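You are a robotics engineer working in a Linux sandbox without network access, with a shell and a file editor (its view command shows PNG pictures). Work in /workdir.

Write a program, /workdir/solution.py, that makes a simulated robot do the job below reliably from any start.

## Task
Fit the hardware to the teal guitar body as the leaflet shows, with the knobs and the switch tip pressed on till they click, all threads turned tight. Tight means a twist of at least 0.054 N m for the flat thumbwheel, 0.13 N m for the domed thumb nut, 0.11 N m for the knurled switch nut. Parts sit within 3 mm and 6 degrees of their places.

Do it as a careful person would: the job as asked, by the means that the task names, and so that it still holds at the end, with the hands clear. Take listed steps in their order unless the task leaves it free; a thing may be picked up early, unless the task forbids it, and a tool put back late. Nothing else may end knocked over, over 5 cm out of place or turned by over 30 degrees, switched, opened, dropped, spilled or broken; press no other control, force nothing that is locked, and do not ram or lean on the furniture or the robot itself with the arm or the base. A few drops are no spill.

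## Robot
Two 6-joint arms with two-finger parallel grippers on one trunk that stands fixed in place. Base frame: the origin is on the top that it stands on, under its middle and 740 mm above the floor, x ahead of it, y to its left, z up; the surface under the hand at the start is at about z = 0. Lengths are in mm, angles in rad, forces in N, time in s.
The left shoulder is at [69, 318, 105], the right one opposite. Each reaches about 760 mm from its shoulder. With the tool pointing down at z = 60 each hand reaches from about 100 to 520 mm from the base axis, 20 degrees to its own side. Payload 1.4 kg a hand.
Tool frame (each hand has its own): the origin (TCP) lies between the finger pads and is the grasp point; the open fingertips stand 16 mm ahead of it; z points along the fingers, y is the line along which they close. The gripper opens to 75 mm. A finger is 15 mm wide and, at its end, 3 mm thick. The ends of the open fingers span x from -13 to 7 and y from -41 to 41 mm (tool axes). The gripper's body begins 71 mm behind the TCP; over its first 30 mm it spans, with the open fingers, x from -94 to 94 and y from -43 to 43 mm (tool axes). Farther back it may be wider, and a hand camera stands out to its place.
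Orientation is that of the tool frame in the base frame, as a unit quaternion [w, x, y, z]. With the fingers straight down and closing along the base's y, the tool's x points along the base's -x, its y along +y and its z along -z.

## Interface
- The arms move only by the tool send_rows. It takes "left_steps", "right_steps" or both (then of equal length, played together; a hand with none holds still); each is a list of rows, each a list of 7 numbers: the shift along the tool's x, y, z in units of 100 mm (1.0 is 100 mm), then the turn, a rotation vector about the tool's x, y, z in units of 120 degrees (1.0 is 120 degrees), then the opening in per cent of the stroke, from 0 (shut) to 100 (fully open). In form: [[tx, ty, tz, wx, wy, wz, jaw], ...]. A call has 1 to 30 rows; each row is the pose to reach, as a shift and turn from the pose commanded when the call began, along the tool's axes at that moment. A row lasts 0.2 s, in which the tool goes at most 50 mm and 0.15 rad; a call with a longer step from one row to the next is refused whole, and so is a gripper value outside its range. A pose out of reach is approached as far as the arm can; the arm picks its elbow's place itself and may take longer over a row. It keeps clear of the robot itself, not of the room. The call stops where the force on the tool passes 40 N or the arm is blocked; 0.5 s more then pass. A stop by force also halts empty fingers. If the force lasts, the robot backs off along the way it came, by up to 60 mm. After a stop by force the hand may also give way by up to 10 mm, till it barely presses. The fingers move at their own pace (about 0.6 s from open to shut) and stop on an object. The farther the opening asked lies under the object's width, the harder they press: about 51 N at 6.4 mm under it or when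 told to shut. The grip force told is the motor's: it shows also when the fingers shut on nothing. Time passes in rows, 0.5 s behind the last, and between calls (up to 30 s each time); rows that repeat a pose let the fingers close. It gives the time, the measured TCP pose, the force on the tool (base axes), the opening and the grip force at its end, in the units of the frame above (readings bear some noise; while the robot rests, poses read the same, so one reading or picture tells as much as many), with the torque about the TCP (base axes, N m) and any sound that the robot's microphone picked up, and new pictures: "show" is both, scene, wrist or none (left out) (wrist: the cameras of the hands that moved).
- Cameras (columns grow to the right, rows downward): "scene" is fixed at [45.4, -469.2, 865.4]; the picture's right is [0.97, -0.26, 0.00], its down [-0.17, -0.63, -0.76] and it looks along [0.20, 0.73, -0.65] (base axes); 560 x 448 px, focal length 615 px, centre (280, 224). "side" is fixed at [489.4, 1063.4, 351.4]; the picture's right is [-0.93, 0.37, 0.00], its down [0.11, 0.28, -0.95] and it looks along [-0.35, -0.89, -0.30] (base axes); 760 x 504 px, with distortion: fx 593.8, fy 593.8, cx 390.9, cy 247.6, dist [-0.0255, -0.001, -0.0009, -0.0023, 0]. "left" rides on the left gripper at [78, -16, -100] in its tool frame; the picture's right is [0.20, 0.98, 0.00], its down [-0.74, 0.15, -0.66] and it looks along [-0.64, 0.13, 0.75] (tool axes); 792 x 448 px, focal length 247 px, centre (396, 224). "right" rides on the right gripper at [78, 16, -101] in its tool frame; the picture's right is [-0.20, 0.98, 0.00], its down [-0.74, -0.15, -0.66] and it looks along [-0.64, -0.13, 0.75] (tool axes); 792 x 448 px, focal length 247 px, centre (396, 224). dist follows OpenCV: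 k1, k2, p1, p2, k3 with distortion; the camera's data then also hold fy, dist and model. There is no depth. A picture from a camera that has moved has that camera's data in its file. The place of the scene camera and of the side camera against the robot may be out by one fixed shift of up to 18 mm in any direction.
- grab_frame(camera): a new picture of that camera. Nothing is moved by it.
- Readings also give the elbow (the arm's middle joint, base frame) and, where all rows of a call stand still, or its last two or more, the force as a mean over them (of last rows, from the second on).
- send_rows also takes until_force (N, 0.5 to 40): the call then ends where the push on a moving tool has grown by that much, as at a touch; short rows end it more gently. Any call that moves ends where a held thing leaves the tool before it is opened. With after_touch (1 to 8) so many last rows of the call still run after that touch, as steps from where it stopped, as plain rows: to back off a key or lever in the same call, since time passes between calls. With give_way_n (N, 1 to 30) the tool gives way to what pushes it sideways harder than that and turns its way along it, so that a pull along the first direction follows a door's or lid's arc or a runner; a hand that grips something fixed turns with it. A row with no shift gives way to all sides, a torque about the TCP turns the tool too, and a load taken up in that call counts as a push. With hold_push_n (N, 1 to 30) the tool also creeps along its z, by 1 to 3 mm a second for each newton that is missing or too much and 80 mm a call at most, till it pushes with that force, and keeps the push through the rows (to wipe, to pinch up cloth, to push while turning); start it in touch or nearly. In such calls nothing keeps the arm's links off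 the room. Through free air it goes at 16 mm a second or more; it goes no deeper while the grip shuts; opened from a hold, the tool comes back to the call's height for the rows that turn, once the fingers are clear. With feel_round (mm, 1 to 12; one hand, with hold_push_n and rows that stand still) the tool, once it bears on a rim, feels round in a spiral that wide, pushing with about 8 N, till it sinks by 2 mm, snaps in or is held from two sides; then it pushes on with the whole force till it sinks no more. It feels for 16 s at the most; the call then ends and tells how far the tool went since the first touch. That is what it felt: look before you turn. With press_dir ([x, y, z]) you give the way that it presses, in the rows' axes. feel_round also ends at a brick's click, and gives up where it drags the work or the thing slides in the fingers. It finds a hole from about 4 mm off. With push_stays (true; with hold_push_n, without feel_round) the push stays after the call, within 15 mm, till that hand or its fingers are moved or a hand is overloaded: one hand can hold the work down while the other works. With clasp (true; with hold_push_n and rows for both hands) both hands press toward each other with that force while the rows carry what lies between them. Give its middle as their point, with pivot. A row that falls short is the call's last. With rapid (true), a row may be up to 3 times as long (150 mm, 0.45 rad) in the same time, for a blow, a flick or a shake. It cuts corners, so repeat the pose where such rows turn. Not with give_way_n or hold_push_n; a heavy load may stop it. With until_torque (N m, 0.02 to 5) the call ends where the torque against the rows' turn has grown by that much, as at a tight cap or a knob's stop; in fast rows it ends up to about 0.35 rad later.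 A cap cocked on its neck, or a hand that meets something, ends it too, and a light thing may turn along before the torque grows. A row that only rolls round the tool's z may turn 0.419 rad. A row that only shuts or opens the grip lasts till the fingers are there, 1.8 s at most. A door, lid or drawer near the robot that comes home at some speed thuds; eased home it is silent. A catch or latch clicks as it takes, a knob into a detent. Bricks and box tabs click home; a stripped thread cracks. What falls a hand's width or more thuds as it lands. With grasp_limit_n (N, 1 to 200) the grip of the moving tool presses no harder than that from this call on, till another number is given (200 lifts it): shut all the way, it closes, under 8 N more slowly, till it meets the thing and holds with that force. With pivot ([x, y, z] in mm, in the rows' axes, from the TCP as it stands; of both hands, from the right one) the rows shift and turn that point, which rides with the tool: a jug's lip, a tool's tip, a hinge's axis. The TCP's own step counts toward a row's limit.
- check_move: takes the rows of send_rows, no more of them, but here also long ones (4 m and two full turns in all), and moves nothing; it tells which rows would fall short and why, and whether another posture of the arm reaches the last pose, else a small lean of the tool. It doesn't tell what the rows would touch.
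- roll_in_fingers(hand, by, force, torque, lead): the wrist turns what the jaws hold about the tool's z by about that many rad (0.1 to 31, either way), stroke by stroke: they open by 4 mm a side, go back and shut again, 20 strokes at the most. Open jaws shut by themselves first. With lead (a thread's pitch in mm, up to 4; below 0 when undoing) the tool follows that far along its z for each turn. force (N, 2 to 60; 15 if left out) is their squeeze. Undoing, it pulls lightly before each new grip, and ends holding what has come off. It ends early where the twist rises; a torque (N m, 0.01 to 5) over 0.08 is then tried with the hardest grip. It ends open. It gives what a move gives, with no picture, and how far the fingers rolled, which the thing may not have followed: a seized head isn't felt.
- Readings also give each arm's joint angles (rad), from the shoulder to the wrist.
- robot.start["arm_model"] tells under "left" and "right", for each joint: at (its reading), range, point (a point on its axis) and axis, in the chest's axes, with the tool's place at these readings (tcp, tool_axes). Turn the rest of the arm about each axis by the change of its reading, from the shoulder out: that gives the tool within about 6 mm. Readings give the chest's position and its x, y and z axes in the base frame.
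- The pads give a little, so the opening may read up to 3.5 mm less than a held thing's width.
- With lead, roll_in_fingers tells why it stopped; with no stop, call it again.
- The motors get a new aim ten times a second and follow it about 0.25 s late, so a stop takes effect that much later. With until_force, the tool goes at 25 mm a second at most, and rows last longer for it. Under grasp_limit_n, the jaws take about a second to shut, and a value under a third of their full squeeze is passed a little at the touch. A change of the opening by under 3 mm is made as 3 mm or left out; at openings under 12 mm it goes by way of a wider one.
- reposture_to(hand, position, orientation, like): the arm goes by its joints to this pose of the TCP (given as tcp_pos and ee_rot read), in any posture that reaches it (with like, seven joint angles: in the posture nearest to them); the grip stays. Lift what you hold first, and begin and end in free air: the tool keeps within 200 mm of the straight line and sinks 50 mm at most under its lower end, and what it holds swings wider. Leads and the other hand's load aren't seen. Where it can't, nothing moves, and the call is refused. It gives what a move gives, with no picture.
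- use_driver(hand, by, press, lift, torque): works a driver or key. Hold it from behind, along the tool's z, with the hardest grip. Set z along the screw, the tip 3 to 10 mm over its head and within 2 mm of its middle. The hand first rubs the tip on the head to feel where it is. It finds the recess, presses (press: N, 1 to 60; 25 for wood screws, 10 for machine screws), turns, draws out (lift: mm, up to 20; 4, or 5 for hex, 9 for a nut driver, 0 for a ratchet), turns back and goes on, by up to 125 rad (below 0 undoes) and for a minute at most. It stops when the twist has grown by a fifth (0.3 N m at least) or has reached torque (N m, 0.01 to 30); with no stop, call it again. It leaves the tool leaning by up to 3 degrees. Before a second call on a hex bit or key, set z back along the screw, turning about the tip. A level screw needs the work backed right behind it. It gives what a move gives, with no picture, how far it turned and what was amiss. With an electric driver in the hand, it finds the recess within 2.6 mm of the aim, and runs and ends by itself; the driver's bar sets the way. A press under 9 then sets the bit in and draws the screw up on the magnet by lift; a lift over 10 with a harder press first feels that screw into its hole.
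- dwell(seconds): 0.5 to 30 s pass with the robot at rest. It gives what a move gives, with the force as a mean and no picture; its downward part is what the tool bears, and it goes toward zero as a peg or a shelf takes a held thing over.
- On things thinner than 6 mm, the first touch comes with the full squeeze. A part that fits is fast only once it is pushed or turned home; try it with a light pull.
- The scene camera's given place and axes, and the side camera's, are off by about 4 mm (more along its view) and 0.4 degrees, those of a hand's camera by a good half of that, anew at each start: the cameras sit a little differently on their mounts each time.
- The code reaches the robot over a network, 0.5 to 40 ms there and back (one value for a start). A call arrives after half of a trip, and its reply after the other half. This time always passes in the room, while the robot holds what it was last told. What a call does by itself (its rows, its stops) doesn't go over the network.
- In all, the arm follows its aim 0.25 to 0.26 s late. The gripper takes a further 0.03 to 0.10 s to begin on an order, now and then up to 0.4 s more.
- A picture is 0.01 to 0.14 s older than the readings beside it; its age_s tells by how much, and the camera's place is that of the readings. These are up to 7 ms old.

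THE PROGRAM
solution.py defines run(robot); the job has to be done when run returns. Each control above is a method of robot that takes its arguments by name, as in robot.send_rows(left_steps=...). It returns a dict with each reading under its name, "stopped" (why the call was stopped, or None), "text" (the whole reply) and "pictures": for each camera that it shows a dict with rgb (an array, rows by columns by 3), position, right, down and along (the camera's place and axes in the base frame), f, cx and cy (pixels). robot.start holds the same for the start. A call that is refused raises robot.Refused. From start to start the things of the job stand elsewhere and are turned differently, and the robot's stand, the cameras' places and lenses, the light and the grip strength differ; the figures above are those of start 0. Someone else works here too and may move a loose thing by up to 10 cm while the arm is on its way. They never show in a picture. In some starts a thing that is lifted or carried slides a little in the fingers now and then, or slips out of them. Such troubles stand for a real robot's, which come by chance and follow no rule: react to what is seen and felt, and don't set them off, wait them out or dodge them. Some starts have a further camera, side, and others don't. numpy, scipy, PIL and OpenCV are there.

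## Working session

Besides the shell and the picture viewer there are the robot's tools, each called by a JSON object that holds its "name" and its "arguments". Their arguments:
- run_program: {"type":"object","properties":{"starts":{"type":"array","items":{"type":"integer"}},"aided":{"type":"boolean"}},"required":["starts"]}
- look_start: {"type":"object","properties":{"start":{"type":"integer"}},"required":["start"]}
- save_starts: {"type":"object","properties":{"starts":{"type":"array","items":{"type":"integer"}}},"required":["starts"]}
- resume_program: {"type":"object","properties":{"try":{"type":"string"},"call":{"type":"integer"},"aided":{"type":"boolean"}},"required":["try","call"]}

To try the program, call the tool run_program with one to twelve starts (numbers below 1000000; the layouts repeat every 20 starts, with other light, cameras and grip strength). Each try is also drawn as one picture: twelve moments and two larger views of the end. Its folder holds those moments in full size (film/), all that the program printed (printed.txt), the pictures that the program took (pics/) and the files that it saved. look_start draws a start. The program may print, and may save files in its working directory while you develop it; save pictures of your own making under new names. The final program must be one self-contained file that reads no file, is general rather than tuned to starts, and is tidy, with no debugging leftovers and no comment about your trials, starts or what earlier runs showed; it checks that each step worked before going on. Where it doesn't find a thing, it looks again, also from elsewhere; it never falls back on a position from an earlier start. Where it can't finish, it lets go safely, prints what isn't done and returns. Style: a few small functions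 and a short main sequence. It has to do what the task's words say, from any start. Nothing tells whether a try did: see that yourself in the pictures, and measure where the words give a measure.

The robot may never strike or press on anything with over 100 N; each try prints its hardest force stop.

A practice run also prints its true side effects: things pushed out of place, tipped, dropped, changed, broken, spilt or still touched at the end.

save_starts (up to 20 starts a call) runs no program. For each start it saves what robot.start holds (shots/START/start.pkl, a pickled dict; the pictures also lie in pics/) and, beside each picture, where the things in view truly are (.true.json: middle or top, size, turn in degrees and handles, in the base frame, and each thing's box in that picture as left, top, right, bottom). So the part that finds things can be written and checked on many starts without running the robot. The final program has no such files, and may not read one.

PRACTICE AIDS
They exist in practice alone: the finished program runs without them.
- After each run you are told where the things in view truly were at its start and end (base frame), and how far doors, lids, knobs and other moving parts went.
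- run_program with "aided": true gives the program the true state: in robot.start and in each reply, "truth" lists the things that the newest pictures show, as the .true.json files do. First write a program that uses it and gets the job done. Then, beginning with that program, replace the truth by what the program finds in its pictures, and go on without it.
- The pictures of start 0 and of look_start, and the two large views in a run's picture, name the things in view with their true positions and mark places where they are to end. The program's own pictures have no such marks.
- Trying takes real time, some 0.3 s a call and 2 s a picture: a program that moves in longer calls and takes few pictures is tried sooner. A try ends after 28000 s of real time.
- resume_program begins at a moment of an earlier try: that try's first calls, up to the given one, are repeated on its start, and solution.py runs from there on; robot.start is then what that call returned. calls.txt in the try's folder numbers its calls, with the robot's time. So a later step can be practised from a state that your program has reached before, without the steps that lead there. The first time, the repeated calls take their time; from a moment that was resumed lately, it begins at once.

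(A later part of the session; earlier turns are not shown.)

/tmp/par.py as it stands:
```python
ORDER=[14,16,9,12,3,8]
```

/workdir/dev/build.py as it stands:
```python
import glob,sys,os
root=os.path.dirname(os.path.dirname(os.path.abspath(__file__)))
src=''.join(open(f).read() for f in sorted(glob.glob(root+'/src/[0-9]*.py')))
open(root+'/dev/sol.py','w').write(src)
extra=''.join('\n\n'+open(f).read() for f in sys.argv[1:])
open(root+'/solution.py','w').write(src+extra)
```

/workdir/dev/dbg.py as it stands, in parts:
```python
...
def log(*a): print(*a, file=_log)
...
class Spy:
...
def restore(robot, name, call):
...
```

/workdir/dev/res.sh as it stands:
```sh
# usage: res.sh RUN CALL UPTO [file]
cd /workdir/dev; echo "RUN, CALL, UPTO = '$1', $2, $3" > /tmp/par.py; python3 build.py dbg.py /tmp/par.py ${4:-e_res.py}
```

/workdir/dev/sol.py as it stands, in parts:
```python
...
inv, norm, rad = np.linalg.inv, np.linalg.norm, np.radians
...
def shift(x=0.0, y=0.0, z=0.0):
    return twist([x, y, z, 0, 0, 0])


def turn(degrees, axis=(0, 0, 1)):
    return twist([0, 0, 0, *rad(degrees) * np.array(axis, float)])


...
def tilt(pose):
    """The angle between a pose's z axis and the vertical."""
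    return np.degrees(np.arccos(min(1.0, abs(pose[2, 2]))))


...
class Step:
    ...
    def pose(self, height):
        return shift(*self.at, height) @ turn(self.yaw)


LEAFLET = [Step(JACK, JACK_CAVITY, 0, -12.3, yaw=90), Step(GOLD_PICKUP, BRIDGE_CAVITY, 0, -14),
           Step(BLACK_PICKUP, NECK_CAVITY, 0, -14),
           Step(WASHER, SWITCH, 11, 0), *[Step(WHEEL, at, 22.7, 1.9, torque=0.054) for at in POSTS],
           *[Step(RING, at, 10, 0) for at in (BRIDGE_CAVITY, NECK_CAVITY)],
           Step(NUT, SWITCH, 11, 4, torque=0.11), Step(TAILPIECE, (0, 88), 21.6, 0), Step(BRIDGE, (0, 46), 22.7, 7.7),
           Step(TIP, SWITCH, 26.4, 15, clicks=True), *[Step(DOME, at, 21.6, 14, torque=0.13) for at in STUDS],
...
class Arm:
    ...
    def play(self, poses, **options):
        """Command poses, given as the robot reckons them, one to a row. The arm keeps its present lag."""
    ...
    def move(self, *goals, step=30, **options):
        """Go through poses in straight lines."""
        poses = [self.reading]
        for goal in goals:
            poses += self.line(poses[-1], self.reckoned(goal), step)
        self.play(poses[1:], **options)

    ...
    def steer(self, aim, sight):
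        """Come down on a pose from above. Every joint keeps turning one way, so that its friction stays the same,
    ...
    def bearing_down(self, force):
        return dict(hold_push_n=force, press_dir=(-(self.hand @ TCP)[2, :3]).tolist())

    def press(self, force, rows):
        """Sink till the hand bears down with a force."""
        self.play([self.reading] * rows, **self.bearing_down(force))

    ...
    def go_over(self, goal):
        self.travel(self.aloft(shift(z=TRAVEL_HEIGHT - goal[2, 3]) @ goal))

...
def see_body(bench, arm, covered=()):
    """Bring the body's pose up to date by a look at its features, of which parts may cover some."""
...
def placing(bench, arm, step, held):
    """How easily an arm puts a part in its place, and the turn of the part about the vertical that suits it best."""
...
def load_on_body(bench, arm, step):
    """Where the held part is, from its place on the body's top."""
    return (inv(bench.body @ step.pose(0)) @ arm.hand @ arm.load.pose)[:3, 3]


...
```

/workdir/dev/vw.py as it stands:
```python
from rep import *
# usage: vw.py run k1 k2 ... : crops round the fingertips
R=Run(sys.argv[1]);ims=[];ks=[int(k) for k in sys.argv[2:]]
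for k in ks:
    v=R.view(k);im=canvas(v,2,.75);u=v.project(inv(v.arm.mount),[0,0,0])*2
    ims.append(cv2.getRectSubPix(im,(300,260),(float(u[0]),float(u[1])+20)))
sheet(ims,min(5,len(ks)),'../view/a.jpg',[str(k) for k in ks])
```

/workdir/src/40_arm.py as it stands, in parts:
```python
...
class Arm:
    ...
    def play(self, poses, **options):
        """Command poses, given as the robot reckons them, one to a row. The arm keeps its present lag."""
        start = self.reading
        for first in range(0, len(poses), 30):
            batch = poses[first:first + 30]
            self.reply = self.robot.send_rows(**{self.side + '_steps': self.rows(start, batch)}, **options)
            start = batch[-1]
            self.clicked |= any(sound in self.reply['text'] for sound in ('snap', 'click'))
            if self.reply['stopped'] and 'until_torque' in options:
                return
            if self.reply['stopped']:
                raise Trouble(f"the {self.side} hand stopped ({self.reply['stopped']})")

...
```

```bash
cd /workdir; cat > dev/lq.sh <<'E'
# compact log: only notes, presses, sounds and stops
sed -E 's/ +/ /g; s/^ \[view ([0-9]+)\]/v\1/' /workdir/runs/$1*/log.txt | awk '/^v[0-9]+$/{v=$0; next} /rows [lr] n=[0-9]+ (\{.rapid.: True\} )?z=.*gap=[0-9.]+ $/{next} {print v $0; v=""}' | sed -E "s/\{'hold_push_n': ([0-9]+)\}/push\1/; s/\{'rapid': True, 'until_torque': [0-9.]+\}/twist/; s/the commanded pose.*//; s/\(the readings.*//" | cut -c1-${2:-170}
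E
bash dev/lq.sh 022_start42 | sed -n '/CHECKPOINT/,$p' | head -210
```

```text
CHECKPOINT 55 14 orange knob 
 arm left 0
 cpu 1.8
v27 spot [231.68 236.92 0.64 0. 0.02 0.04] score 0.95 moved [-0.29 -2.26] 0
 #62 t=85.3 rows l n=5 push3 z=15.9 Fz=4.7 gap=38.1 
v28 part [230.59 237.25 2.45 0. 0. 0.03] like 0.94
 landed True [ 0.46 -0.11]
v29 held [-0.46 0. -0.06] [ 0.11 0.07 -0.06 0.11 -0.15 14.64] like 0.93 sup 0.97
CHECKPOINT 66 14 orange knob held
 ease 0.21791514275973123 204
v30 body [ 333.86 -136.85 44.29 0.15 -0. -0.75] edges 473 sup 0.84
v31 body [ 334.79 -137.13 45.77 -0.1 -0.04 -0.55] edges 618 sup 0.86
v32 body [ 333.81 -137.47 45.22 -0.06 0.01 -0.6 ] edges 621 sup 0.86
 off [-0. 0.78 1.39 0.15 -0.18 -0.3 ]
 #77 t=100.3 rows l n=4 push4 z=69.3 Fz=0.5 gap=22.2 
v33 body [ 334.49 -137.67 45.37 -0.07 0.03 -0.6 ] edges 636 sup 0.86
 AT [-0.56 -0.53 6.27] in hand [-0.52 -0.36 -0.05] [ 0.11 0.07 -0.06]
 #79 t=101.6 rows l n=3 push5 z=63.9 Fz=4.6 gap=22.2 
 at [-1.56 -0.5 1.31]
 #80 t=103.5 rows l n=7 push8 z=63.5 Fz=7.0 gap=22.2 
 at [ 0.07 -0.95 0.56] [ 1. -3.9 7. ]
 #81 t=105.4 rows l n=7 push13 z=62.5 Fz=10.6 gap=22.2 
 at [-0.57 -0.47 -0.28] [-0.2 -3. 10.6]
 #82 t=107.3 rows l n=7 push20 z=60.5 Fz=16.5 gap=22.2 heard: snap
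 at [-0.65 -0.35 -2.09] [-1.4 -2.3 16.5]
v34 body [ 334.85 -137.19 44.36 -0.04 0.12 -0.54] edges 640 sup 0.85
 sits [[ 0.97 0.97 0.54 0.27 0.21 0.29]
 [ 1.09 1.6 5.98 9.88 11.95 16.07]]
CHECKPOINT 85 16 black knob 
 arm left 0
v35 spot [373.13 223.32 0.87 0.04 -0.01 0.08] score 0.91 moved [-4.76 -1.38] 0
 #93 t=120.0 rows l n=5 push3 z=15.2 Fz=3.9 gap=37.4 
v36 part [373.43 224.15 -0.12 0. 0. -0.02] like 0.88
 landed True [-1.72 0.25]
v37 held [ 1.72 0. -0.03] [ 1.88 -0. -0.03 -0.01 -0.28 15.05] like 0.92 sup 1.00
CHECKPOINT 97 16 black knob held
 ease 0.34892671467174274 204
v38 body [ 333.42 -137.75 44.87 0.11 0.04 -0.78] edges 582 sup 0.87
v39 body [ 333.35 -138.54 46.19 -0.08 -0.03 -0.81] edges 557 sup 0.88
v40 body [ 333.85 -138.26 45.84 0.02 -0.15 -0.76] edges 549 sup 0.88
 off [ 1.59 -0.23 0.8 -0.13 -0.23 -0.13]
 #108 t=134.9 rows l n=4 push4 z=72.9 Fz=1.1 gap=22.2 
v41 body [ 333.5 -138.13 45.1 0.01 -0.01 -0.7 ] edges 534 sup 0.87
 AT [-0.7 -1.55 11.71] in hand [ 0.95 -1.42 -0.02] [ 1.88 -0. -0.03]
v42 body [ 333.54 -138.29 45.76 -0. -0.07 -0.74] edges 582 sup 0.90
v43 body [ 332.94 -138.7 45.99 0.01 -0.1 -0.89] edges 545 sup 0.88
 off [-0.44 0.63 0.43 0.13 -0.03 0.11]
 #117 t=142.0 rows l n=4 push4 z=69.3 Fz=0.0 gap=22.2 
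v44 body [ 333.56 -138.54 45.96 -0.03 -0.06 -0.76] edges 531 sup 0.87
 AT [ 0.06 -0.39 7.56] in hand [ 1.88 -0.39 -0.03] [ 1.88 -0. -0.03]
 #119 t=143.3 rows l n=3 push5 z=63.3 Fz=4.0 gap=22.2 
 at [-0.29 -0.61 1.62]
 #120 t=145.2 rows l n=7 push8 z=62.7 Fz=9.1 gap=22.2 
 at [-0.08 -0.81 1.04] [-0.9 -0.2 9.1]
 #121 t=147.1 rows l n=7 push13 z=61.3 Fz=9.9 gap=22.2 heard: snap
 at [ 0.29 -0.31 -0.05] [-0.4 0.2 9.9]
v45 body [ 335.13 -137.02 45.17 0.03 0.01 -0.52] edges 556 sup 0.89
 sits [[ 0.9 0.9 0.51 0.45 0.33 0.19]
 [ 0.91 1.53 6.75 9.58 11.79 15.97]]
CHECKPOINT 124 9 tailpiece 
 arm right 0
 cpu 0.8
v46 spot [483.27 289.32 -0.11 0.14 -0.13 108.46] score 0.92 moved [-2.25 0.17] 0.21370405881778254
 #132 t=159.0 rows l n=5 push3 z=15.7 Fz=5.0 gap=32.2 
v47 part [483.97 288.37 -1.72 0. -0. 108.44] like 0.88
 landed True [-1.65 -0.14]
v48 held [ 1.65 0. -0.03] [ 1.61 -0.07 -0.03 0.17 0.11 -179.92] like 0.85 sup 0.73
 #142 t=168.3 rows l n=6 push3 z=18.4 Fz=2.3 gap=17.4 
 check right hand would fall short: row 1, 2, 3 (row 1: the arm would meet the other arm; short by 148.0 mm and 0.454
v49 spot [154.92 -8.23 1.49 0.01 -0.06 60.37] score 0.67 moved [ 2.74 10.32] 0.36970114260788023
 #153 t=181.7 rows r n=5 push3 z=21.6 Fz=2.4 gap=32.2 
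v50 part [152.24 -11.84 4.4 0. -0. 60.33] like 0.85
 landed True [ 7.51 -0.7 ]
 #157 t=185.0 rows r n=5 push3 z=21.5 Fz=3.4 gap=32.2 
v51 part [150.22 -10.57 4.64 0. -0. 60.76] like 0.82
 landed True [ 1.61 -1.07]
v52 held [-1.62 0. -0.08] [-1.31 0.62 -0.08 -0.16 0.39 0.92] like 0.84 sup 0.64
CHECKPOINT 161 9 tailpiece held
 ease 0.27779769497651574 0
v53 body [ 335.96 -135.28 43.6 0.41 -0.16 -0.65] edges 529 sup 0.84
v54 body [ 336.09 -136.53 44.15 0.36 -0.25 -0.72] edges 556 sup 0.85
v55 body [ 336.34 -135.86 44.02 0.44 -0.34 -0.61] edges 584 sup 0.84
 off [-0.15 -0.42 -1.63 -0.26 -0.09 0.3 ]
 #172 t=197.4 rows r n=4 push4 z=76.8 Fz=-1.0 gap=17.4 
v56 body [ 335.36 -135.93 43.72 0.38 -0.22 -0.73] edges 615 sup 0.85
 AT [ 0.53 0.12 14.13] in hand [-1.84 0.5 -0.08] [-1.31 0.62 -0.08]
 #174 t=199.5 rows r n=7 push5 z=63.3 Fz=3.4 gap=17.4 
 at [0.88 0.91 0.86]
v57 body [ 335.63 -135.07 44.29 0.46 -0.33 -0.55] edges 600 sup 0.83
 sits [[ 0.84 0.87 0.86 0.81 0.8 0.54 0.42 0.33 0.28 0.28]
 [-1.68 1.74 2.4 4.43 5.56 11.95 14.43 17.12 19.91 23.04]]
CHECKPOINT 177 12 domed nut 
 arm right 0
 cpu 4.2
 check left hand would fall short: row 2, 3 (row 2: the arm would meet the robot's body; short by 45.0 mm and 0.0 rad
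 check left hand would fall short: row 2, 3 (row 2: the arm would meet the robot's body; short by 6.0 mm and 0.0 rad;
 check left hand would fall short: row 2, 3 (row 2: the arm would meet the robot's body; short by 54.0 mm and 0.0 rad
v58 spot [171.81 303.11 -0.32 0.01 -0.01 0. ] score 0.82 moved [7.33 1.4 ] 0
 #189 t=214.8 rows l n=5 push3 z=16.9 Fz=4.0 gap=32.2 
v59 part [169.99 302.54 3.17 0. -0. 0.01] like 0.78
 landed True [ 1.81 -0.5 ]
v60 held [-1.81 0. -0.07] [ -1.42 -0.08 -0.07 -0.16 -0.14 -29.95] like 0.91 sup 0.95
 #199 t=225.7 rows l n=6 push3 z=17.0 Fz=3.7 gap=16.3 
 check right hand would fall short: row 1, 2, 3 (row 1: the arm would meet the other arm; short by 139.0 mm and 0.489
v61 spot [173.14 31.01 2.57 0.01 -0.01 -0.03] score 0.73 moved [ 2.78 10.98] 0
 #210 t=239.7 rows r n=5 push3 z=22.4 Fz=2.6 gap=32.2 
v62 part [ 169.22 24.41 4.79 0. -0. -150. ] like 0.66
 landed True [ 7.2 -2.27]
 #214 t=243.0 rows r n=5 push3 z=22.4 Fz=4.4 gap=32.2 
v63 part [ 169.1 25.22 5.16 0. 0. -150. ] like 0.62
 landed True [1.29 0.35]
v64 held [-1.29 0. -0.08] [ -1.35 1.35 -0.08 0.68 0.43 135.08] like 0.57 sup 0.51
CHECKPOINT 218 12 domed nut held
 ease 0.32976799408433366 204
v65 body [ 337. -135.04 44.47 0.4 -0.01 -0.75] edges 243 sup 0.79
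v66 body [ 335.18 -134.62 44.6 0.38 0.09 -0.52] edges 288 sup 0.80
v67 body [ 335.87 -133.95 44.98 0.54 -0.16 -0.55] edges 303 sup 0.81
 off [-1.21 0.01 0.23 0.04 -0.02 -0.32]
 #229 t=254.7 rows r n=4 push4 z=85.2 Fz=4.5 gap=17.0 
v68 body [ 335.46 -134.17 44.18 0.49 0.01 -0.49] edges 316 sup 0.82
 AT [ 1.06 0.23 21.78] in hand [-1.95 2.26 -0.07] [-1.35 1.35 -0.08]
 #231 t=258.4 rows r n=15 push3 z=85.8 Fz=4.8 gap=17.0 
v69 body [ 335.45 -135.52 44.33 0.38 -0.12 -0.74] edges 102 sup 0.71
v70 body [ 335.78 -135.47 44.54 0.36 -0.17 -0.78] edges 104 sup 0.71
 pull [-2.43 0.83 21.29] [-2.34 1.15 21.76]
v71 body [ 334.36 -135.31 44.42 0.1 0.1 -0.32] edges 401 sup 0.90
 off [-2.78 -1.44 -0.2 ]
 off [-0.89 -1.45 -1.01]
Traceback (most recent call last):
 File "solution.py", line 1293, in run
 fit_part(bench, step)
 ~~~~~~~~^^^^^^^^^^^^^
 File "solution.py", line 1210, in fit_part
 mount_part(bench, arm, step)
 ~~~~~~~~~~^^^^^^^^^^^^^^^^^^
 File "solution.py", line 1220, in mount_part
 screw(bench, arm, step)
 ~~~~~^^^^^^^^^^^^^^^^^^
 File "solution.py", line 1181, in screw
 raise Trouble(f'the {step.kind.name} came off')
<run_path>.Trouble: the domed nut came off

CHECKPOINT 239 3 washer 
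 arm right 0
v72 spot [241.82 100.53 3.56 -0.01 0.02 -0.11] score 0.93 moved [-2. 6.75] 0
 #247 t=276.1 rows r n=5 push3 z=23.5 Fz=3.6 gap=48.1 
v73 part [239.92 98.57 5.74 0. -0. 0.18] like 0.87
 landed True [ 2.85 -0.45]
v74 held [-2.85 0. -0.11] [ -3.31 0.04 -0.11 0.3 -0.21 -59.84] like 0.91 sup 0.94
CHECKPOINT 251 3 washer held
 ease 0.4142655124115253 48
v75 body [ 335.69 -138.28 43.13 -0.01 -0.02 -0.64] edges 405 sup 0.83
v76 body [ 334.32 -137.71 42.19 -0.25 -0.03 -0.5 ] edges 387 sup 0.87
v77 body [ 333.82 -137.14 42.52 -0.3 0.05 -0.48] edges 384 sup 0.88
 off [ 0.05 0.8 0.92 0.12 -0.05 -0.07]
 #262 t=288.9 rows r n=4 push4 z=66.7 Fz=0.1 gap=30.3 
v78 body [ 334.22 -137.63 42.6 -0.22 -0.06 -0.6 ] edges 375 sup 0.86
 AT [0.78 0.02 2.95] in hand [-3.08 0.79 -0.11] [-3.31 0.04 -0.11]
 #264 t=290.1 rows r n=3 push5 z=63.5 Fz=3.9 gap=30.3 
 at [ 0.9 0.82 -0.42]
v79 body [ 333.85 -137.04 43.12 -0.23 0.02 -0.46] edges 352 sup 0.79
 sits [[ 0.86 0.86 0.77 0.69 0.28 0.2 ]
 [ 0.29 0.52 4.02 5.89 9.76 13.22]]
CHECKPOINT 267 8 switch nut 
 arm right 0
 cpu 3.0
v80 spot [442.94 200.67 1.27 0. 0. -0.08] score 0.69 moved [ 0.67 -0.87] 0
 #276 t=305.6 rows l n=5 push3 z=15.7 Fz=3.2 gap=33.3 
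v81 part [441.16 199.86 -0.76 0. -0. 0.01] like 0.86
 landed True [2.01 0.39]
v82 held [-2.01 0. -0.01] [-2.06 -0.02 -0.01 0.02 0.02 15.03] like 0.88 sup 1.00
 #286 t=314.6 rows l n=6 push3 z=18.6 Fz=4.7 gap=18.9 
 check right hand would fall short: row 1, 2, 3 (row 1: the arm would meet the other arm; short by 167.0 mm and 0.576
v83 spot [170.71 25.89 4.87 0. -0. -0.01] score 0.95 moved [-1.54 6.87] 0
 #297 t=327.0 rows r n=5 push3 z=22.4 Fz=1.8 gap=33.3 
v84 part [170.04 25.83 5.5 0. -0. 60. ] like 0.91
 landed True [ 0.52 -0.47]
v85 held [-0.52 0. -0.03] [ -0.53 0.03 -0.03 -0.01 -0.19 -14.97] like 0.90 sup 1.00
CHECKPOINT 301 8 switch nut held
 ease 0.32962506952743276 12
v86 body [ 335.55 -138.66 42.37 -0.18 -0.18 -0.73] edges 506 sup 0.77
v87 body [ 334.01 -137.75 41.79 -0.48 -0.09 -0.36] edges 622 sup 0.81
v88 body [ 334.77 -137.77 41.98 -0.41 -0.24 -0.45] edges 625 sup 0.82
 off [-0.94 0.58 0. 0.14 0.13 -0.07]
 #312 t=339.7 rows r n=4 push4 z=69.9 Fz=2.6 gap=18.9 
v89 body [ 334.48 -137.16 42.08 -0.33 -0.2 -0.5 ] edges 667 sup 0.86
 AT [-0.49 -0.3 9.77] in hand [ 0.05 0.08 -0.03] [-0.53 0.03 -0.03]
 #314 t=343.4 rows r n=15 push3 z=70.7 Fz=4.8 gap=18.5 
v90 body [ 334.78 -138.34 40.92 -0.39 -0.11 -0.8 ] edges 566 sup 0.91
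v91 body [ 333.91 -138.96 41.14 -0.52 -0.03 -0.66] edges 561 sup 0.91
 pull [-0.11 0.67 9.29] [-0.09 0.7 9.36]
v92 body [ 333. -137.95 41.84 -0.46 0.35 -0.37] edges 338 sup 0.84
 off [-0.54 0.73 -0.47]
 #322 t=353.8 rows r n=14 twist z=66.9 Fz=-0.7 gap=18.5 
 turned 221.90655405416786 221.90655405416786 [-0.04, -0.09, 0.05] [ 0.5 -0.18 5.43 -9.85 -8.65 -98.93]
v93 body [ 333.14 -137.8 42.48 -0.35 0.13 -0.25] edges 341 sup 0.84
 off [ 0.35 1.39 -1.51]
 off [-0.91 -0.05 0.09]
 #328 t=363.8 rows r n=14 twist z=68.2 Fz=-0.2 gap=18.9 
 turned 222.47951184929866 444.3860659034665 [-0.1, -0.12, 0.05] [ -0.26 -1.17 5.99 -10.11 -9.11 -98.89]
v94 body [ 333.71 -139.14 42.29 -0.48 0.14 -0.4 ] edges 350 sup 0.84
 off [ 1.84 -0.1 -0.96]
 #333 t=372.8 rows r n=14 twist z=66.9 Fz=0.2 gap=18.5 
 turned 222.82328652637716 667.2093524298436 [0.01, -0.09, 0.06] [ -0.86 -0.95 5.06 -10.83 -8.73 -99.26]
v95 body [ 334.07 -137.97 41.96 -0.5 0.12 -0.25] edges 351 sup 0.85
 off [-0.11 -1.47 1.84]
 off [-0.07 0.84 -1.17]
 #339 t=382.7 rows r n=14 twist z=66.6 Fz=-0.1 gap=18.9 
 turned 223.16706120345566 890.3764136332993 [0.02, -0.26, 0.07] [ -1.24 -0.04 5.11 -10.71 -8.47 -99.09]
v96 body [ 333.35 -137.9 41.93 -0.47 0.16 -0.29] edges 353 sup 0.85
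```

```bash
cd /workdir; bash dev/lq.sh 022_start42 | sed -n '/turned 223.16/,$p' | grep -v ' body ' | cut -c1-150; echo; bash dev/lq.sh 022_start35 | sed -n '/CHECKPOINT/,$p' | grep -vE ' body |^ cpu|part \[|spot \[|push3 ' | cut -c1-150
```

```text
 turned 223.16706120345566 890.3764136332993 [0.02, -0.26, 0.07] [ -1.24 -0.04 5.11 -10.71 -8.47 -99.09]
 off [ 1.81 -1.19 -0.16]
 #344 t=391.7 rows r n=14 twist z=68.0 Fz=1.0 gap=18.5 
 turned 222.708694967351 1113.0851086006503 [0.0, 0.02, 0.04] [ -0.24 -1.15 6.56 -10.26 -8.93 -99.34]
 off [ 0.93 -0.93 -0.03]
 #349 t=400.8 rows r n=14 twist z=67.9 Fz=-0.4 gap=18.5 
 turned 222.88058230589024 1335.9656909065407 [-0.06, -0.07, 0.08] [ -0.33 0.29 6.04 -9.95 -9.25 -98.94]
 off [-1.17 -1.08 0.84]
 #354 t=409.9 rows r n=14 twist z=67.6 Fz=0.1 gap=18.5 
 turned 222.36492029027252 1558.3306111968132 [-0.01, -0.19, 0.07] [ -0.22 0.3 6.08 -9.97 -8.47 -99.34]
 off [ 1.16 0.25 -0.27]
 #359 t=418.8 rows r n=14 twist z=67.7 Fz=0.9 gap=18.5 
 turned 222.3076245107594 1780.6382357075727 [-0.08, 0.13, 0.02] [ -0.26 -1.6 5.9 -10.32 -8.7 -98.85]
 off [ 0.47 -1.99 0.82]
 #364 t=427.8 rows r n=14 twist z=68.2 Fz=0.1 gap=18.9 
 turned 222.42221606978555 2003.0604517773581 [-0.03, 0.13, 0.05] [ -0.69 -1.47 6.04 -10.37 -8.81 -99.25]
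 off [ 1.45 -1.71 0.3 ]
 #369 t=435.2 rows r n=14 twist z=70.4 Fz=-0.7 gap=18.1 stopped in row 4 (right hand): the torque grew by the amount asked
 turned 40.90918657234078 2043.969638349699 [-0.01, -0.04, -0.08] [ -0.63 -0.01 7.68 8.6 -10.01 83.87]
 off [ 2.14 -0.45 -0.25]
 #374 t=439.4 rows r n=14 twist z=69.0 Fz=0.1 gap=18.1 stopped in row 3 (right hand): the torque grew by the amount asked
 turned 12.891550390443527 2056.8611887401426 [0.04, 0.08, -0.02] [ 0.54 0.33 7.15 11.75 -8.39 111.21]
 sits [[ 0.8 0.8 0.55 0.52]
 [ 4.37 4.57 10.14 11.2 ]]

CHECKPOINT 53 14 orange knob 
 arm left 0
 landed True [2.63 0.56]
v28 held [-2.63 0. -0.07] [ -2.6 0.35 -0.07 0.23 -0.21 -59.89] like 0.93 sup 0.74
CHECKPOINT 64 14 orange knob held
 ease 0.45010223613342815 276
 off [-0.27 -0.61 0.19 -0.15 0.01 -0.24]
 #75 t=100.7 rows l n=4 push4 z=71.0 Fz=3.6 gap=22.2 
 AT [ 0.6 -0.73 12.96] in hand [-3.45 0.77 -0.07] [-2.6 0.35 -0.07]
 off [-0.31 0.19 1.08 -0.06 -0.09 0.3 ]
 #84 t=107.9 rows l n=4 push4 z=70.9 Fz=4.6 gap=22.2 
 AT [ 0.83 -0.79 12.93] in hand [-3.68 0.74 -0.07] [-2.6 0.35 -0.07]
 off [ 0.49 0.21 0.46 0.09 -0.09 0.04]
 #93 t=115.1 rows l n=4 push4 z=71.0 Fz=4.7 gap=22.2 
 AT [ 1.16 -0.8 12.85] in hand [-3.99 0.6 -0.08] [-2.6 0.35 -0.07]
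 off [ 0.04 0.27 0.23 -0.12 0.08 0.06]
 #102 t=122.3 rows l n=4 push4 z=70.7 Fz=4.4 gap=22.2 
 AT [-1.69 0.34 12.77] in hand [-0.92 0.73 -0.06] [-2.6 0.35 -0.07]
 off [ 0.67 0.26 0.03 0.08 -0.2 -0.06]
 #111 t=129.7 rows l n=4 push4 z=65.5 Fz=-0.1 gap=22.2 
 AT [ 0.01 -0.03 7.2 ] in hand [-2.62 0.37 -0.07] [-2.6 0.35 -0.07]
 #113 t=130.9 rows l n=3 push5 z=60.7 Fz=7.5 gap=22.2 
 at [ 0.22 -0.63 3.23]
 #114 t=132.8 rows l n=7 push8 z=60.5 Fz=8.5 gap=22.2 
 at [-0.11 -0.42 2.79] [ 1.5 -1. 8.5]
 #115 t=134.8 rows l n=7 push13 z=59.2 Fz=13.3 gap=22.2 heard: snap
 at [-0.45 0.81 1.22] [ 1.4 -0.2 13.3]
 sits [[ 0.97 0.97 0.74 0.45 0.31 0.22]
 [ 0.87 1.05 6.18 9.64 11.25 13.73]]
CHECKPOINT 118 16 black knob 
 arm left 0
 landed True [2.82 0.75]
v48 held [-2.82 0. -0.09] [ -2.65 0.11 -0.1 -0.43 0.54 -44.91] like 0.87 sup 0.87
CHECKPOINT 130 16 black knob held
 ease 0.44060812469868504 300
 off [-0.39 0.96 -1.47 -0.18 0.12 0.02]
 #141 t=158.8 rows l n=4 push4 z=63.8 Fz=0.7 gap=22.4 
 AT [0.43 0.38 5.14] in hand [-2.97 -0.37 -0.09] [-2.65 0.11 -0.1 ]
 #143 t=160.1 rows l n=3 push5 z=61.2 Fz=5.7 gap=22.4 
 at [0.13 0.08 2.41]
 #144 t=162.0 rows l n=7 push8 z=60.9 Fz=8.9 gap=22.4 
 at [0.42 0.34 2.12] [ 0.1 -0.5 8.9]
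 #145 t=163.9 rows l n=7 push13 z=60.7 Fz=12.7 gap=22.4 
 at [0.17 0.42 1.97] [ 1.5 -0.1 12.7]
 #146 t=165.8 rows l n=7 push20 z=60.2 Fz=20.3 gap=22.4 
 at [0.04 0.1 1.5 ] [-0.6 -0.2 20.3]
 #147 t=167.8 rows l n=7 push28 z=57.2 Fz=25.5 gap=22.4 heard: snap
 at [-2.13 0.54 -1.55] [-0.4 0.2 25.5]
 sits [[ 0.88 0.83 0.5 0.17 0.12 0.18]
 [ 1.03 2.72 5.26 10.13 11.67 15.5 ]]
CHECKPOINT 150 9 tailpiece 
 arm left 0
v54 cpu 1.5
v55 cpu 1.4
v56 cpu 1.7
v57 cpu 1.5
v58 cpu 2.1
v59 cpu 1.5
v60 cpu 1.7
v61 cpu 1.8
v62 cpu 1.6
v63 cpu 2.0
v64 cpu 1.3
v65 cpu 1.6
v66 cpu 1.5
v67 cpu 1.6
v68 cpu 1.7
v69 cpu 1.3
v70 cpu 1.9
v71 cpu 1.4
v72 cpu 2.0
v73 cpu 1.8
v74 cpu 1.6
v75 cpu 1.9
v76 cpu 1.7
v77 cpu 1.7
v78 cpu 1.4
v79 cpu 1.6
v80 cpu 1.7
v81 cpu 1.8
v82 cpu 1.9
v83 cpu 1.8
v84 cpu 1.9
v85 cpu 1.8
v86 cpu 1.8
v87 cpu 2.0
v88 cpu 1.8
v89 cpu 1.7
v90 cpu 1.1
v91 cpu 1.4
v92 cpu 1.8
v93 cpu 1.5
v94 cpu 2.1
v95 cpu 1.6
v96 cpu 1.7
v97 cpu 2.0
v98 cpu 2.0
v99 cpu 2.0
v100 cpu 1.8
v101Traceback (most recent call last):
 File "solution.py", line 1293, in run
 fit_part(bench, step)
 ~~~~~~~~^^^^^^^^^^^^^
 File "solution.py", line 1208, in fit_part
 fetch(bench, arm, step.kind, lean)
 ~~~~~^^^^^^^^^^^^^^^^^^^^^^^^^^^^^
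 File "solution.py", line 1029, in fetch
 part = find(bench, kind)
 File "solution.py", line 864, in find
 raise Trouble(f'the {kind.name} was not found')
<run_path>.Trouble: the tailpiece was not found

CHECKPOINT 247 12 domed nut 
 arm left 0
 landed True [2.07 2.56]
v104 held [-2.08 0. -0.05] [ -2.09 0.37 -0.04 0.03 0.18 -60.23] like 0.87 sup 1.00
CHECKPOINT 258 12 domed nut held
 ease 0.41509769725794676 12
 off [ 0.62 -0.42 -0.13 -0.16 -0.13 0.14]
 #269 t=357.7 rows l n=4 push4 z=79.3 Fz=5.1 gap=16.7 
 AT [-0.07 0.58 20.55] in hand [-2.62 0.12 -0.04] [-2.09 0.37 -0.04]
 pull [ 0.84 -0.63 19.84] [ 0.8 -0.65 19.86]
 off [ 1.26 -0.15 -0.79]
 #279 t=370.9 rows l n=14 twist z=75.3 Fz=1.4 gap=16.7 
 turned 221.90655405416786 221.90655405416786 [-0.01, 0.07, -0.01] [ -0.78 -2.54 15.34 -13.42 -7.87 -122.74]
 off [ 2.47 -1.41 0.59]
 #284 t=380.0 rows l n=14 twist z=76.9 Fz=-0.7 gap=16.5 
 turned 221.56277937708936 443.4693334312572 [-0.06, 0.02, 0.03] [ -0.46 -2.48 17.03 -13.66 -8.25 -122.37]
 off [ 1.33 -0.92 -1.12]
 #289 t=389.1 rows l n=14 twist z=75.0 Fz=-2.4 gap=16.5 
 turned 222.5941034083248 666.063436839582 [-0.1, -0.07, 0.08] [ -1.11 -2.1 15.46 -14.21 -7.85 -122.42]
 off [ 1.26 -0.38 -0.35]
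 #294 t=398.2 rows l n=14 twist z=76.0 Fz=-0.2 gap=16.7 
 turned 222.3076245107594 888.3710613503414 [-0.16, -0.05, 0.04] [ -0.56 -1.23 15.87 -13.55 -8.12 -122.13]
 off [ 1.64 -0.58 1.25]
 #299 t=407.4 rows l n=14 twist z=76.9 Fz=0.0 gap=16.5 
 turned 222.3076245107594 1110.6786858611008 [-0.08, -0.11, 0.06] [ 0.13 -1. 17.4 -13.54 -8.15 -122.54]
 off [ 0.77 0.01 -1.81]
 off [ 0.08 1.18 -0.78]
 #305 t=417.3 rows l n=14 twist z=75.3 Fz=-0.6 gap=16.7 
 turned 222.021145613194 1332.6998314742948 [0.0, 0.09, 0.08] [ -0.37 -0.19 15.16 -13.65 -7.45 -122.24]
 off [ 0.3 -0.72 0.95]
 #310 t=426.2 rows l n=14 twist z=76.5 Fz=0.2 gap=16.5 
 turned 221.79196249514166 1554.4917939694365 [-0.12, -0.18, 0.06] [ 0.17 -0.4 16.54 -13.22 -7.5 -122.14]
 off [ 0.36 0.39 -0.47]
 #315 t=435.3 rows l n=14 twist z=75.5 Fz=1.1 gap=16.7 
 turned 222.9951738649164 1777.486967834353 [-0.03, 0.0, 0.05] [ -0.63 -0.4 15.65 -13.76 -7.62 -122.66]
 off [-0.14 -0.46 0.54]
 #320 t=444.6 rows l n=14 twist z=76.4 Fz=0.1 gap=16.5 
 turned 222.82328652637716 2000.3102543607301 [0.03, 0.13, 0.07] [ 0.64 -0.41 16.7 -13.16 -8.01 -122.52]
 off [ 0.83 -0.02 0.32]
 #325 t=451.7 rows l n=14 twist z=76.8 Fz=-0.3 gap=16.5 stopped in row 4 (left hand): the torque grew by the amount asked
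 turned 43.88856710702106 2044.1988214677513 [0.0, 0.0, -0.09] [ 1.04 0.49 17.25 5.82 -10.59 57.46]
 off [-0.98 0.41 -0.87]
 #330 t=456.1 rows l n=14 twist z=75.2 Fz=0.5 gap=16.7 stopped in row 3 (left hand): the torque grew by the amount asked
 turned 13.349916626548186 2057.5487380942996 [-0.03, -0.15, -0.12] [ 0.22 1.25 15.58 9.12 -9.5 87.67]
 sits [[ 0.91 0.91 0.91 0.11 0.07]
 [15.76 15.97 16.18 21.96 22.53]]
CHECKPOINT 333 3 washer 
 arm left 0
 landed True [0.59 1.23]
v125 held [-0.59 0. -0.04] [ -0.67 0.09 -0.04 0.15 -0.36 -44.99] like 0.87 sup 0.91
CHECKPOINT 345 3 washer held
 ease 0.30218841687547227 24
 off [-0.54 0.39 -1.03 0.03 0.13 -0.13]
 #356 t=480.4 rows l n=4 push4 z=63.3 Fz=-0.1 gap=33.0 
 AT [ 0.63 -0.24 3.53] in hand [-0.67 0.77 -0.04] [-0.67 0.09 -0.04]
 #358 t=481.7 rows l n=3 push5 z=60.8 Fz=4.0 gap=33.0 
 at [-0.01 -0.53 0.63]
 sits [[ 0.85 0.85 0.85 0.82 0.43 0.34]
 [ 1.66 1.9 2.63 5.28 10.32 11.74]]
CHECKPOINT 361 8 switch nut 
 arm left 0
 landed True [1.73 0.17]
v133 held [-1.73 0. -0.09] [ -1.73 0.23 -0.09 0.03 0.58 -29.92] like 0.96 sup 1.00
CHECKPOINT 373 8 switch nut held
 ease 0.16034185227382713 0
 off [ 0.7 0.75 -0.15 0.08 -0.07 -0.02]
 #384 t=505.8 rows l n=4 push4 z=69.7 Fz=3.1 gap=18.5 
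 AT [ 0.1 -0.01 10.66] in hand [-1.81 0.29 -0.09] [-1.73 0.23 -0.09]
 pull [ 0.21 0.04 10.03] [0.19 0.03 9.9 ]
 off [-4.2 -0.67 -1.02]
 off [-2.44 -0.95 -1.09]
 #395 t=520.6 rows l n=14 twist z=66.3 Fz=-0.4 gap=18.7 
 turned 222.93787808540333 222.93787808540333 [-0.26, -0.2, 0.05] [ 1.95 1.46 5.91 -15.01 -4.45 -143.64]
 off [ 1.45 1.27 -0.67]
 #400 t=531.2 rows l n=14 twist z=65.9 Fz=0.0 gap=18.5 
 turned 222.93787808540333 445.87575617080665 [-0.19, -0.2, 0.02] [ -1.03 -0.55 6.6 -15.82 -5.21 -143.65]
 off [ 0.18 0.6 -0.43]
 #405 t=541.8 rows l n=14 twist z=66.0 Fz=1.4 gap=18.7 
 turned 222.9951738649164 668.8709300357231 [0.16, -0.15, 0.09] [ -0.01 -1.41 6.58 -15.25 -5.28 -143.96]
 off [ 0.19 0.9 -0.53]
 #410 t=551.0 rows l n=14 twist z=65.7 Fz=-0.2 gap=18.5 
 turned 222.82328652637716 891.6942165621002 [-0.24, -0.27, 0.12] [ -0.4 -0.41 5.58 -15.49 -4.31 -143.85]
 off [ 1.78 0.1 -0.75]
 #415 t=562.5 rows l n=14 twist z=66.4 Fz=2.3 gap=18.7 
 turned 222.93787808540333 1114.6320946475034 [-0.05, 0.01, 0.11] [ -1.48 -1.88 5.49 -15.9 -4.96 -143.76]
 off [ 1.65 -1.97 -0.7 ]
 #420 t=573.2 rows l n=14 twist z=66.2 Fz=0.5 gap=18.5 
 turned 223.28165276248183 1337.9137474099853 [0.1, 0.1, 0.08] [ -1.45 -1.69 5.96 -15.85 -5.51 -143.85]
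 off [ 2.51 -1.49 -0.54]
 off [ 0.91 -0.34 0.34]
 #426 t=585.0 rows l n=14 twist z=65.9 Fz=0.5 gap=18.7 
 turned 222.93787808540333 1560.8516254953886 [-0.24, -0.16, 0.0] [ -1.3 -1.07 6.29 -15.8 -5.01 -143.45]
 off [ 0.77 -0.21 -0.37]
 #431 t=594.4 rows l n=14 twist z=66.3 Fz=0.8 gap=18.5 
 turned 222.9951738649164 1783.8467993603049 [0.05, 0.07, 0.06] [ -1.27 -1.91 5.85 -15.88 -4.84 -143.79]
 off [ 2.97 -1.99 -0.71]
 off [ 1.68 -1.53 -0.69]
 #437 t=606.4 rows l n=14 twist z=66.3 Fz=0.4 gap=18.5 
 turned 223.22435698296871 2007.0711563432735 [-0.16, -0.22, 0.06] [ -0.95 -0.49 5.95 -15.65 -4.69 -143.89]
 off [-1.25 -0.48 1.79]
 off [-0.33 0.79 -0.26]
 #443 t=614.2 rows l n=14 twist z=67.2 Fz=-2.0 gap=18.5 stopped in row 4 (left hand): the torque grew by the amount asked
 turned 29.908396905828972 2036.9795532491025 [-0.02, 0.13, -0.12] [ -0.64 -2.48 6.99 4.96 -11.47 48.88]
 sits [[ 0.89 0.9 0.78 0.58]
 [ 4.65 4.86 8.2 11.86]]
```

```bash
cd /workdir/dev; python3 vw.py 022_start42 61 62 63 64 65 67 68 69 70 71
```

```text
(no output)
```

View /workdir/view/a.jpg

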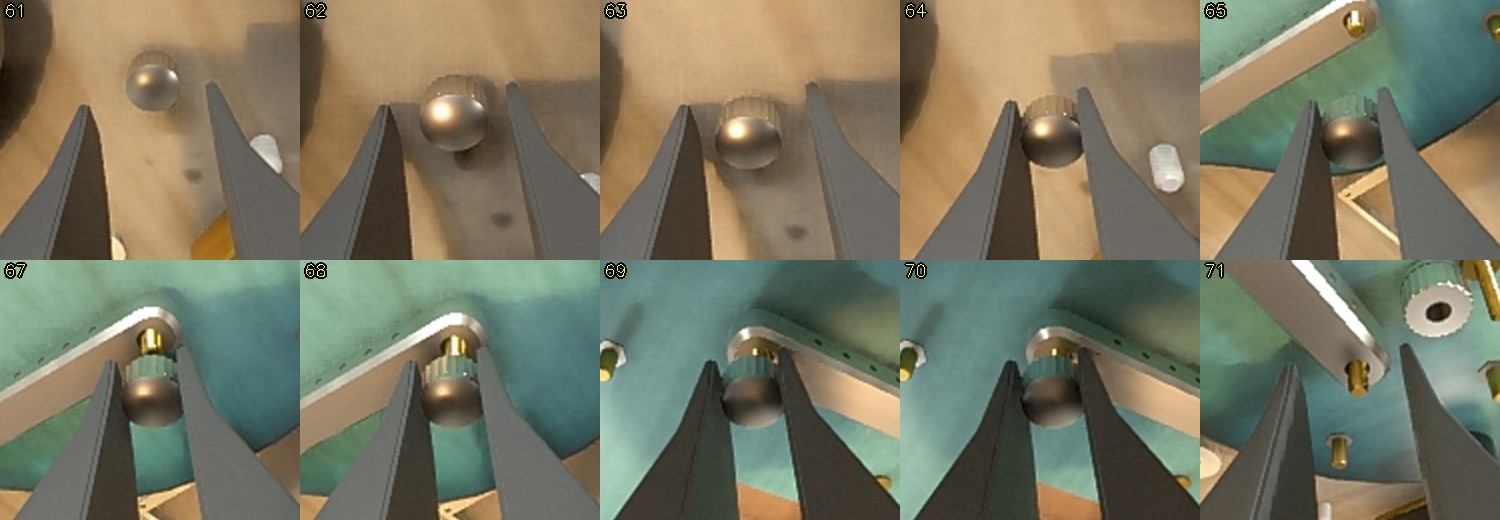

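```bash
cd /workdir/dev
cat > e_feel.py <<'E'
def run(robot):
    robot = Spy(robot)
    bench, k = restore(robot, RUN, CALL)
    step = LEAFLET[k]; arm = next(a for a in bench.arms if a.load)
    ease, yaw = placing(bench, arm, step, arm.load.pose)
    nudge = np.zeros(2)
    aim = lambda: bench.body @ step.pose(step.entry + 3) @ shift(*nudge) @ turn(yaw) @ inv(arm.load.pose)
    where = lambda: load_on_body(bench, arm, step)
    arm.go_over(aim()); see_body(bench, arm)
    rng = np.random.default_rng(1)
    try:
        for trial in range(24):
            method = UPTO[trial % len(UPTO)]
            angle = rng.uniform(0, 6.28); nudge = 1.5 * np.array([np.cos(angle), np.sin(angle)])
            arm.steer(aim, lambda: see_body(bench, arm))
            arm.press(3, 3); see_body(bench, arm)
            first, t0 = where(), arm.reply['time_s']
            if first[2] < step.entry - 1:
                log('TRIAL', method, 'direct', first); continue
            nudge = np.zeros(2)
            if method[0] == 'F':
                arm.play([arm.reading] * 3, feel_round=int(method[1:]), **arm.bearing_down(4))
            if method == 'B':
                for _ in range(5):
                    off = where(); gain = 2.5 / max(norm(off[:2]), 1)
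                    arm.move(shift(*(bench.body[:3, :2] @ (-gain * off[:2]))) @ arm.hand, step=1, **arm.bearing_down(3)); see_body(bench, arm)
                    log('    slid', where())
                    if where()[2] < step.entry - 1: break
            if method[0] == 'C':
                r = int(method[1:]); n = 28
                radii = r * np.minimum(np.arange(1, n + 1) / (n - 4), np.arange(n - 1, -1, -1) / 4)
                arm.play([shift(q * np.cos(j * 0.7), q * np.sin(j * 0.7)) @ arm.reading for j, q in enumerate(radii)], **arm.bearing_down(3))
            t1 = arm.reply['time_s']; see_body(bench, arm)
            log('TRIAL', method, 'IN' if where()[2] < step.entry - 1 else 'out', first, where(), 'time %.1f tilt %.1f' % (t1 - t0, tilt(arm.hand)))
            arm.play([arm.reading] * 4, hold_push_n=2, press_dir=[0, 0, -1])
            log('    pulled', where())
    except Exception: log(traceback.format_exc())
E
bash res.sh 022_start35 130 "['F3','B','C6','F6']" e_feel.py
```

```text
(no output)
```

{"name": "resume_program", "arguments": {"try": "022_start35", "call": 130}}

```text
start 35: the program ran to its end; ended at 167 s after 13 calls; force stops 0; side effects: hw knob1 is still touched; picture: runs/023_start35/film.png
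truly, at the start (base frame, mm): open black pickup middle [216.0, 445.0, 13.0], turned -5.0 degrees; cream pickup ring middle [380.0, 416.0, 4.0], turned -1.0 degrees; covered gold pickup middle [311.0, 434.0, 13.0], turned 8.0 degrees; cream pickup ring middle [459.0, 418.0, 4.0], turned -17.0 degrees; saddle bridge middle [422.0, 577.0, 7.0], turned 8.0 degrees; tailpiece middle [483.0, 598.0, 7.0], turned 28.0 degrees; jack plate middle [377.0, 621.0, 9.0], turned -90.0 degrees; cream switch washer middle [290.0, 536.0, 2.0], turned -86.0 degrees; flat thumbwheel middle [150.0, 646.0, 3.0], turned -87.0 degrees; domed thumb nut middle [274.0, 629.0, 7.0], turned -90.0 degrees; flat thumbwheel middle [272.0, 586.0, 3.0], turned -79.0 degrees; domed thumb nut middle [160.0, 566.0, 7.0], turned -104.0 degrees; black knob middle [376.0, 558.0, 8.0], turned -112.0 degrees; black knob middle [321.0, 591.0, 8.0], turned -115.0 degrees; orange knob middle [114.0, 424.0, 8.0], turned -118.0 degrees; orange knob middle [242.0, 527.0, 8.0], turned -108.0 degrees
truly, at the end (base frame, mm): open black pickup middle [216.0, 445.0, 13.0], turned -5.0 degrees; cream pickup ring middle [380.0, 416.0, 4.0], turned -1.0 degrees; covered gold pickup middle [311.0, 434.0, 13.0], turned 8.0 degrees; cream pickup ring middle [459.0, 418.0, 4.0], turned -17.0 degrees; saddle bridge middle [422.0, 577.0, 7.0], turned 8.0 degrees; tailpiece middle [483.0, 598.0, 7.0], turned 28.0 degrees; jack plate middle [377.0, 621.0, 9.0], turned -90.0 degrees; cream switch washer middle [290.0, 536.0, 2.0], turned -86.0 degrees; flat thumbwheel middle [150.0, 646.0, 3.0], turned -87.0 degrees; domed thumb nut middle [274.0, 629.0, 7.0], turned -90.0 degrees; flat thumbwheel middle [272.0, 586.0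, 3.0], turned -79.0 degrees; domed thumb nut middle [160.0, 566.0, 7.0], turned -104.0 degrees; black knob middle [376.0, 558.0, 8.0], turned -112.0 degrees; black knob middle [229.0, 249.0, 54.0], turned -177.0 degrees; orange knob middle [114.0, 424.0, 8.0], turned -118.0 degrees; orange knob middle [235.0, 191.0, 52.0], turned 170.0 degrees
```

```bash
cd /workdir; bash dev/lq.sh 023_start35 220 | tail -32
```

```text
v1 body [336.59 162.08 43.71 0.04 -0.09 -0.39] edges 281 sup 0.82
v2 body [336.58 163.11 44.32 0.18 -0.28 -0.01] edges 202 sup 0.84
v3 body [336.28 162.76 44.68 0.24 -0.43 -0.03] edges 204 sup 0.84
 off [-0.11 -0.13 -0.09 0.12 -0.21 0.11]
 #141 t=158.7 rows l n=3 push3 z=71.1 Fz=2.9 gap=22.4 
v4 body [335.99 162.32 44.37 0.14 -0.32 -0.09] edges 191 sup 0.82
 #143 t=166.9 rows l n=3 {'feel_round': 3, 'hold_push_n': 4} z=61.7 Fz=0.0 gap=22.4 the left tool went since the first touch: [1.3, -0.3, -9.4] | stopped in row 3 (left hand): it sank and bears again, or is held from two
Traceback (most recent call last):
 File "solution.py", line 1307, in run
 arm.play([arm.reading] * 3, feel_round=int(method[1:]), **arm.bearing_down(4))
 ~~~~~~~~^^^^^^^^^^^^^^^^^^^^^^^^^^^^^^^^^^^^^^^^^^^^^^^^^^^^^^^^^^^^^^^^^^^^^^
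 File "solution.py", line 497, in play
 raise Trouble(f"the {self.side} hand stopped ({self.reply['stopped']})")
<run_path>.Trouble: the left hand stopped (stopped in row 3 (left hand): it sank and bears again, or is held from two sides; 
```

```bash
cd /workdir/dev; sed -i "s/if self.reply\['stopped'\] and 'until_torque' in options:/if self.reply['stopped'] and options.keys() \& {'until_torque', 'feel_round'}:/" ../src/40_arm.py; bash res.sh 022_start35 130 "['F3','B','C6','F6']" e_feel.py
```

```text
(no output)
```

{"name": "resume_program", "arguments": {"try": "022_start35", "call": 130}}

```text
start 35: the program ran to its end; ended at 468 s after 276 calls; force stops 0; side effects: hw knob1 is still touched; picture: runs/024_start35/film.png
truly, at the start (base frame, mm): open black pickup middle [216.0, 445.0, 13.0], turned -5.0 degrees; cream pickup ring middle [380.0, 416.0, 4.0], turned -1.0 degrees; covered gold pickup middle [311.0, 434.0, 13.0], turned 8.0 degrees; cream pickup ring middle [459.0, 418.0, 4.0], turned -17.0 degrees; saddle bridge middle [422.0, 577.0, 7.0], turned 8.0 degrees; tailpiece middle [483.0, 598.0, 7.0], turned 28.0 degrees; jack plate middle [377.0, 621.0, 9.0], turned -90.0 degrees; cream switch washer middle [290.0, 536.0, 2.0], turned -86.0 degrees; flat thumbwheel middle [150.0, 646.0, 3.0], turned -87.0 degrees; domed thumb nut middle [274.0, 629.0, 7.0], turned -90.0 degrees; flat thumbwheel middle [272.0, 586.0, 3.0], turned -79.0 degrees; domed thumb nut middle [160.0, 566.0, 7.0], turned -104.0 degrees; black knob middle [376.0, 558.0, 8.0], turned -112.0 degrees; black knob middle [321.0, 591.0, 8.0], turned -115.0 degrees; orange knob middle [114.0, 424.0, 8.0], turned -118.0 degrees; orange knob middle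 [242.0, 527.0, 8.0], turned -108.0 degrees
truly, at the end (base frame, mm): open black pickup middle [216.0, 445.0, 13.0], turned -5.0 degrees; cream pickup ring middle [380.0, 416.0, 4.0], turned -1.0 degrees; covered gold pickup middle [311.0, 434.0, 13.0], turned 8.0 degrees; cream pickup ring middle [459.0, 418.0, 4.0], turned -17.0 degrees; saddle bridge middle [422.0, 577.0, 7.0], turned 8.0 degrees; tailpiece middle [483.0, 598.0, 7.0], turned 28.0 degrees; jack plate middle [377.0, 621.0, 9.0], turned -90.0 degrees; cream switch washer middle [290.0, 536.0, 2.0], turned -86.0 degrees; flat thumbwheel middle [150.0, 646.0, 3.0], turned -87.0 degrees; domed thumb nut middle [274.0, 629.0, 7.0], turned -90.0 degrees; flat thumbwheel middle [272.0, 586.0, 3.0], turned -79.0 degrees; domed thumb nut middle [160.0, 566.0, 7.0], turned -104.0 degrees; black knob middle [376.0, 558.0, 8.0], turned -112.0 degrees; black knob middle [237.0, 247.0, 63.0], turned -179.0 degrees; orange knob middle [114.0, 424.0, 8.0], turned -118.0 degrees; orange knob middle [235.0, 191.0, 52.0], turned 170.0 degrees
```

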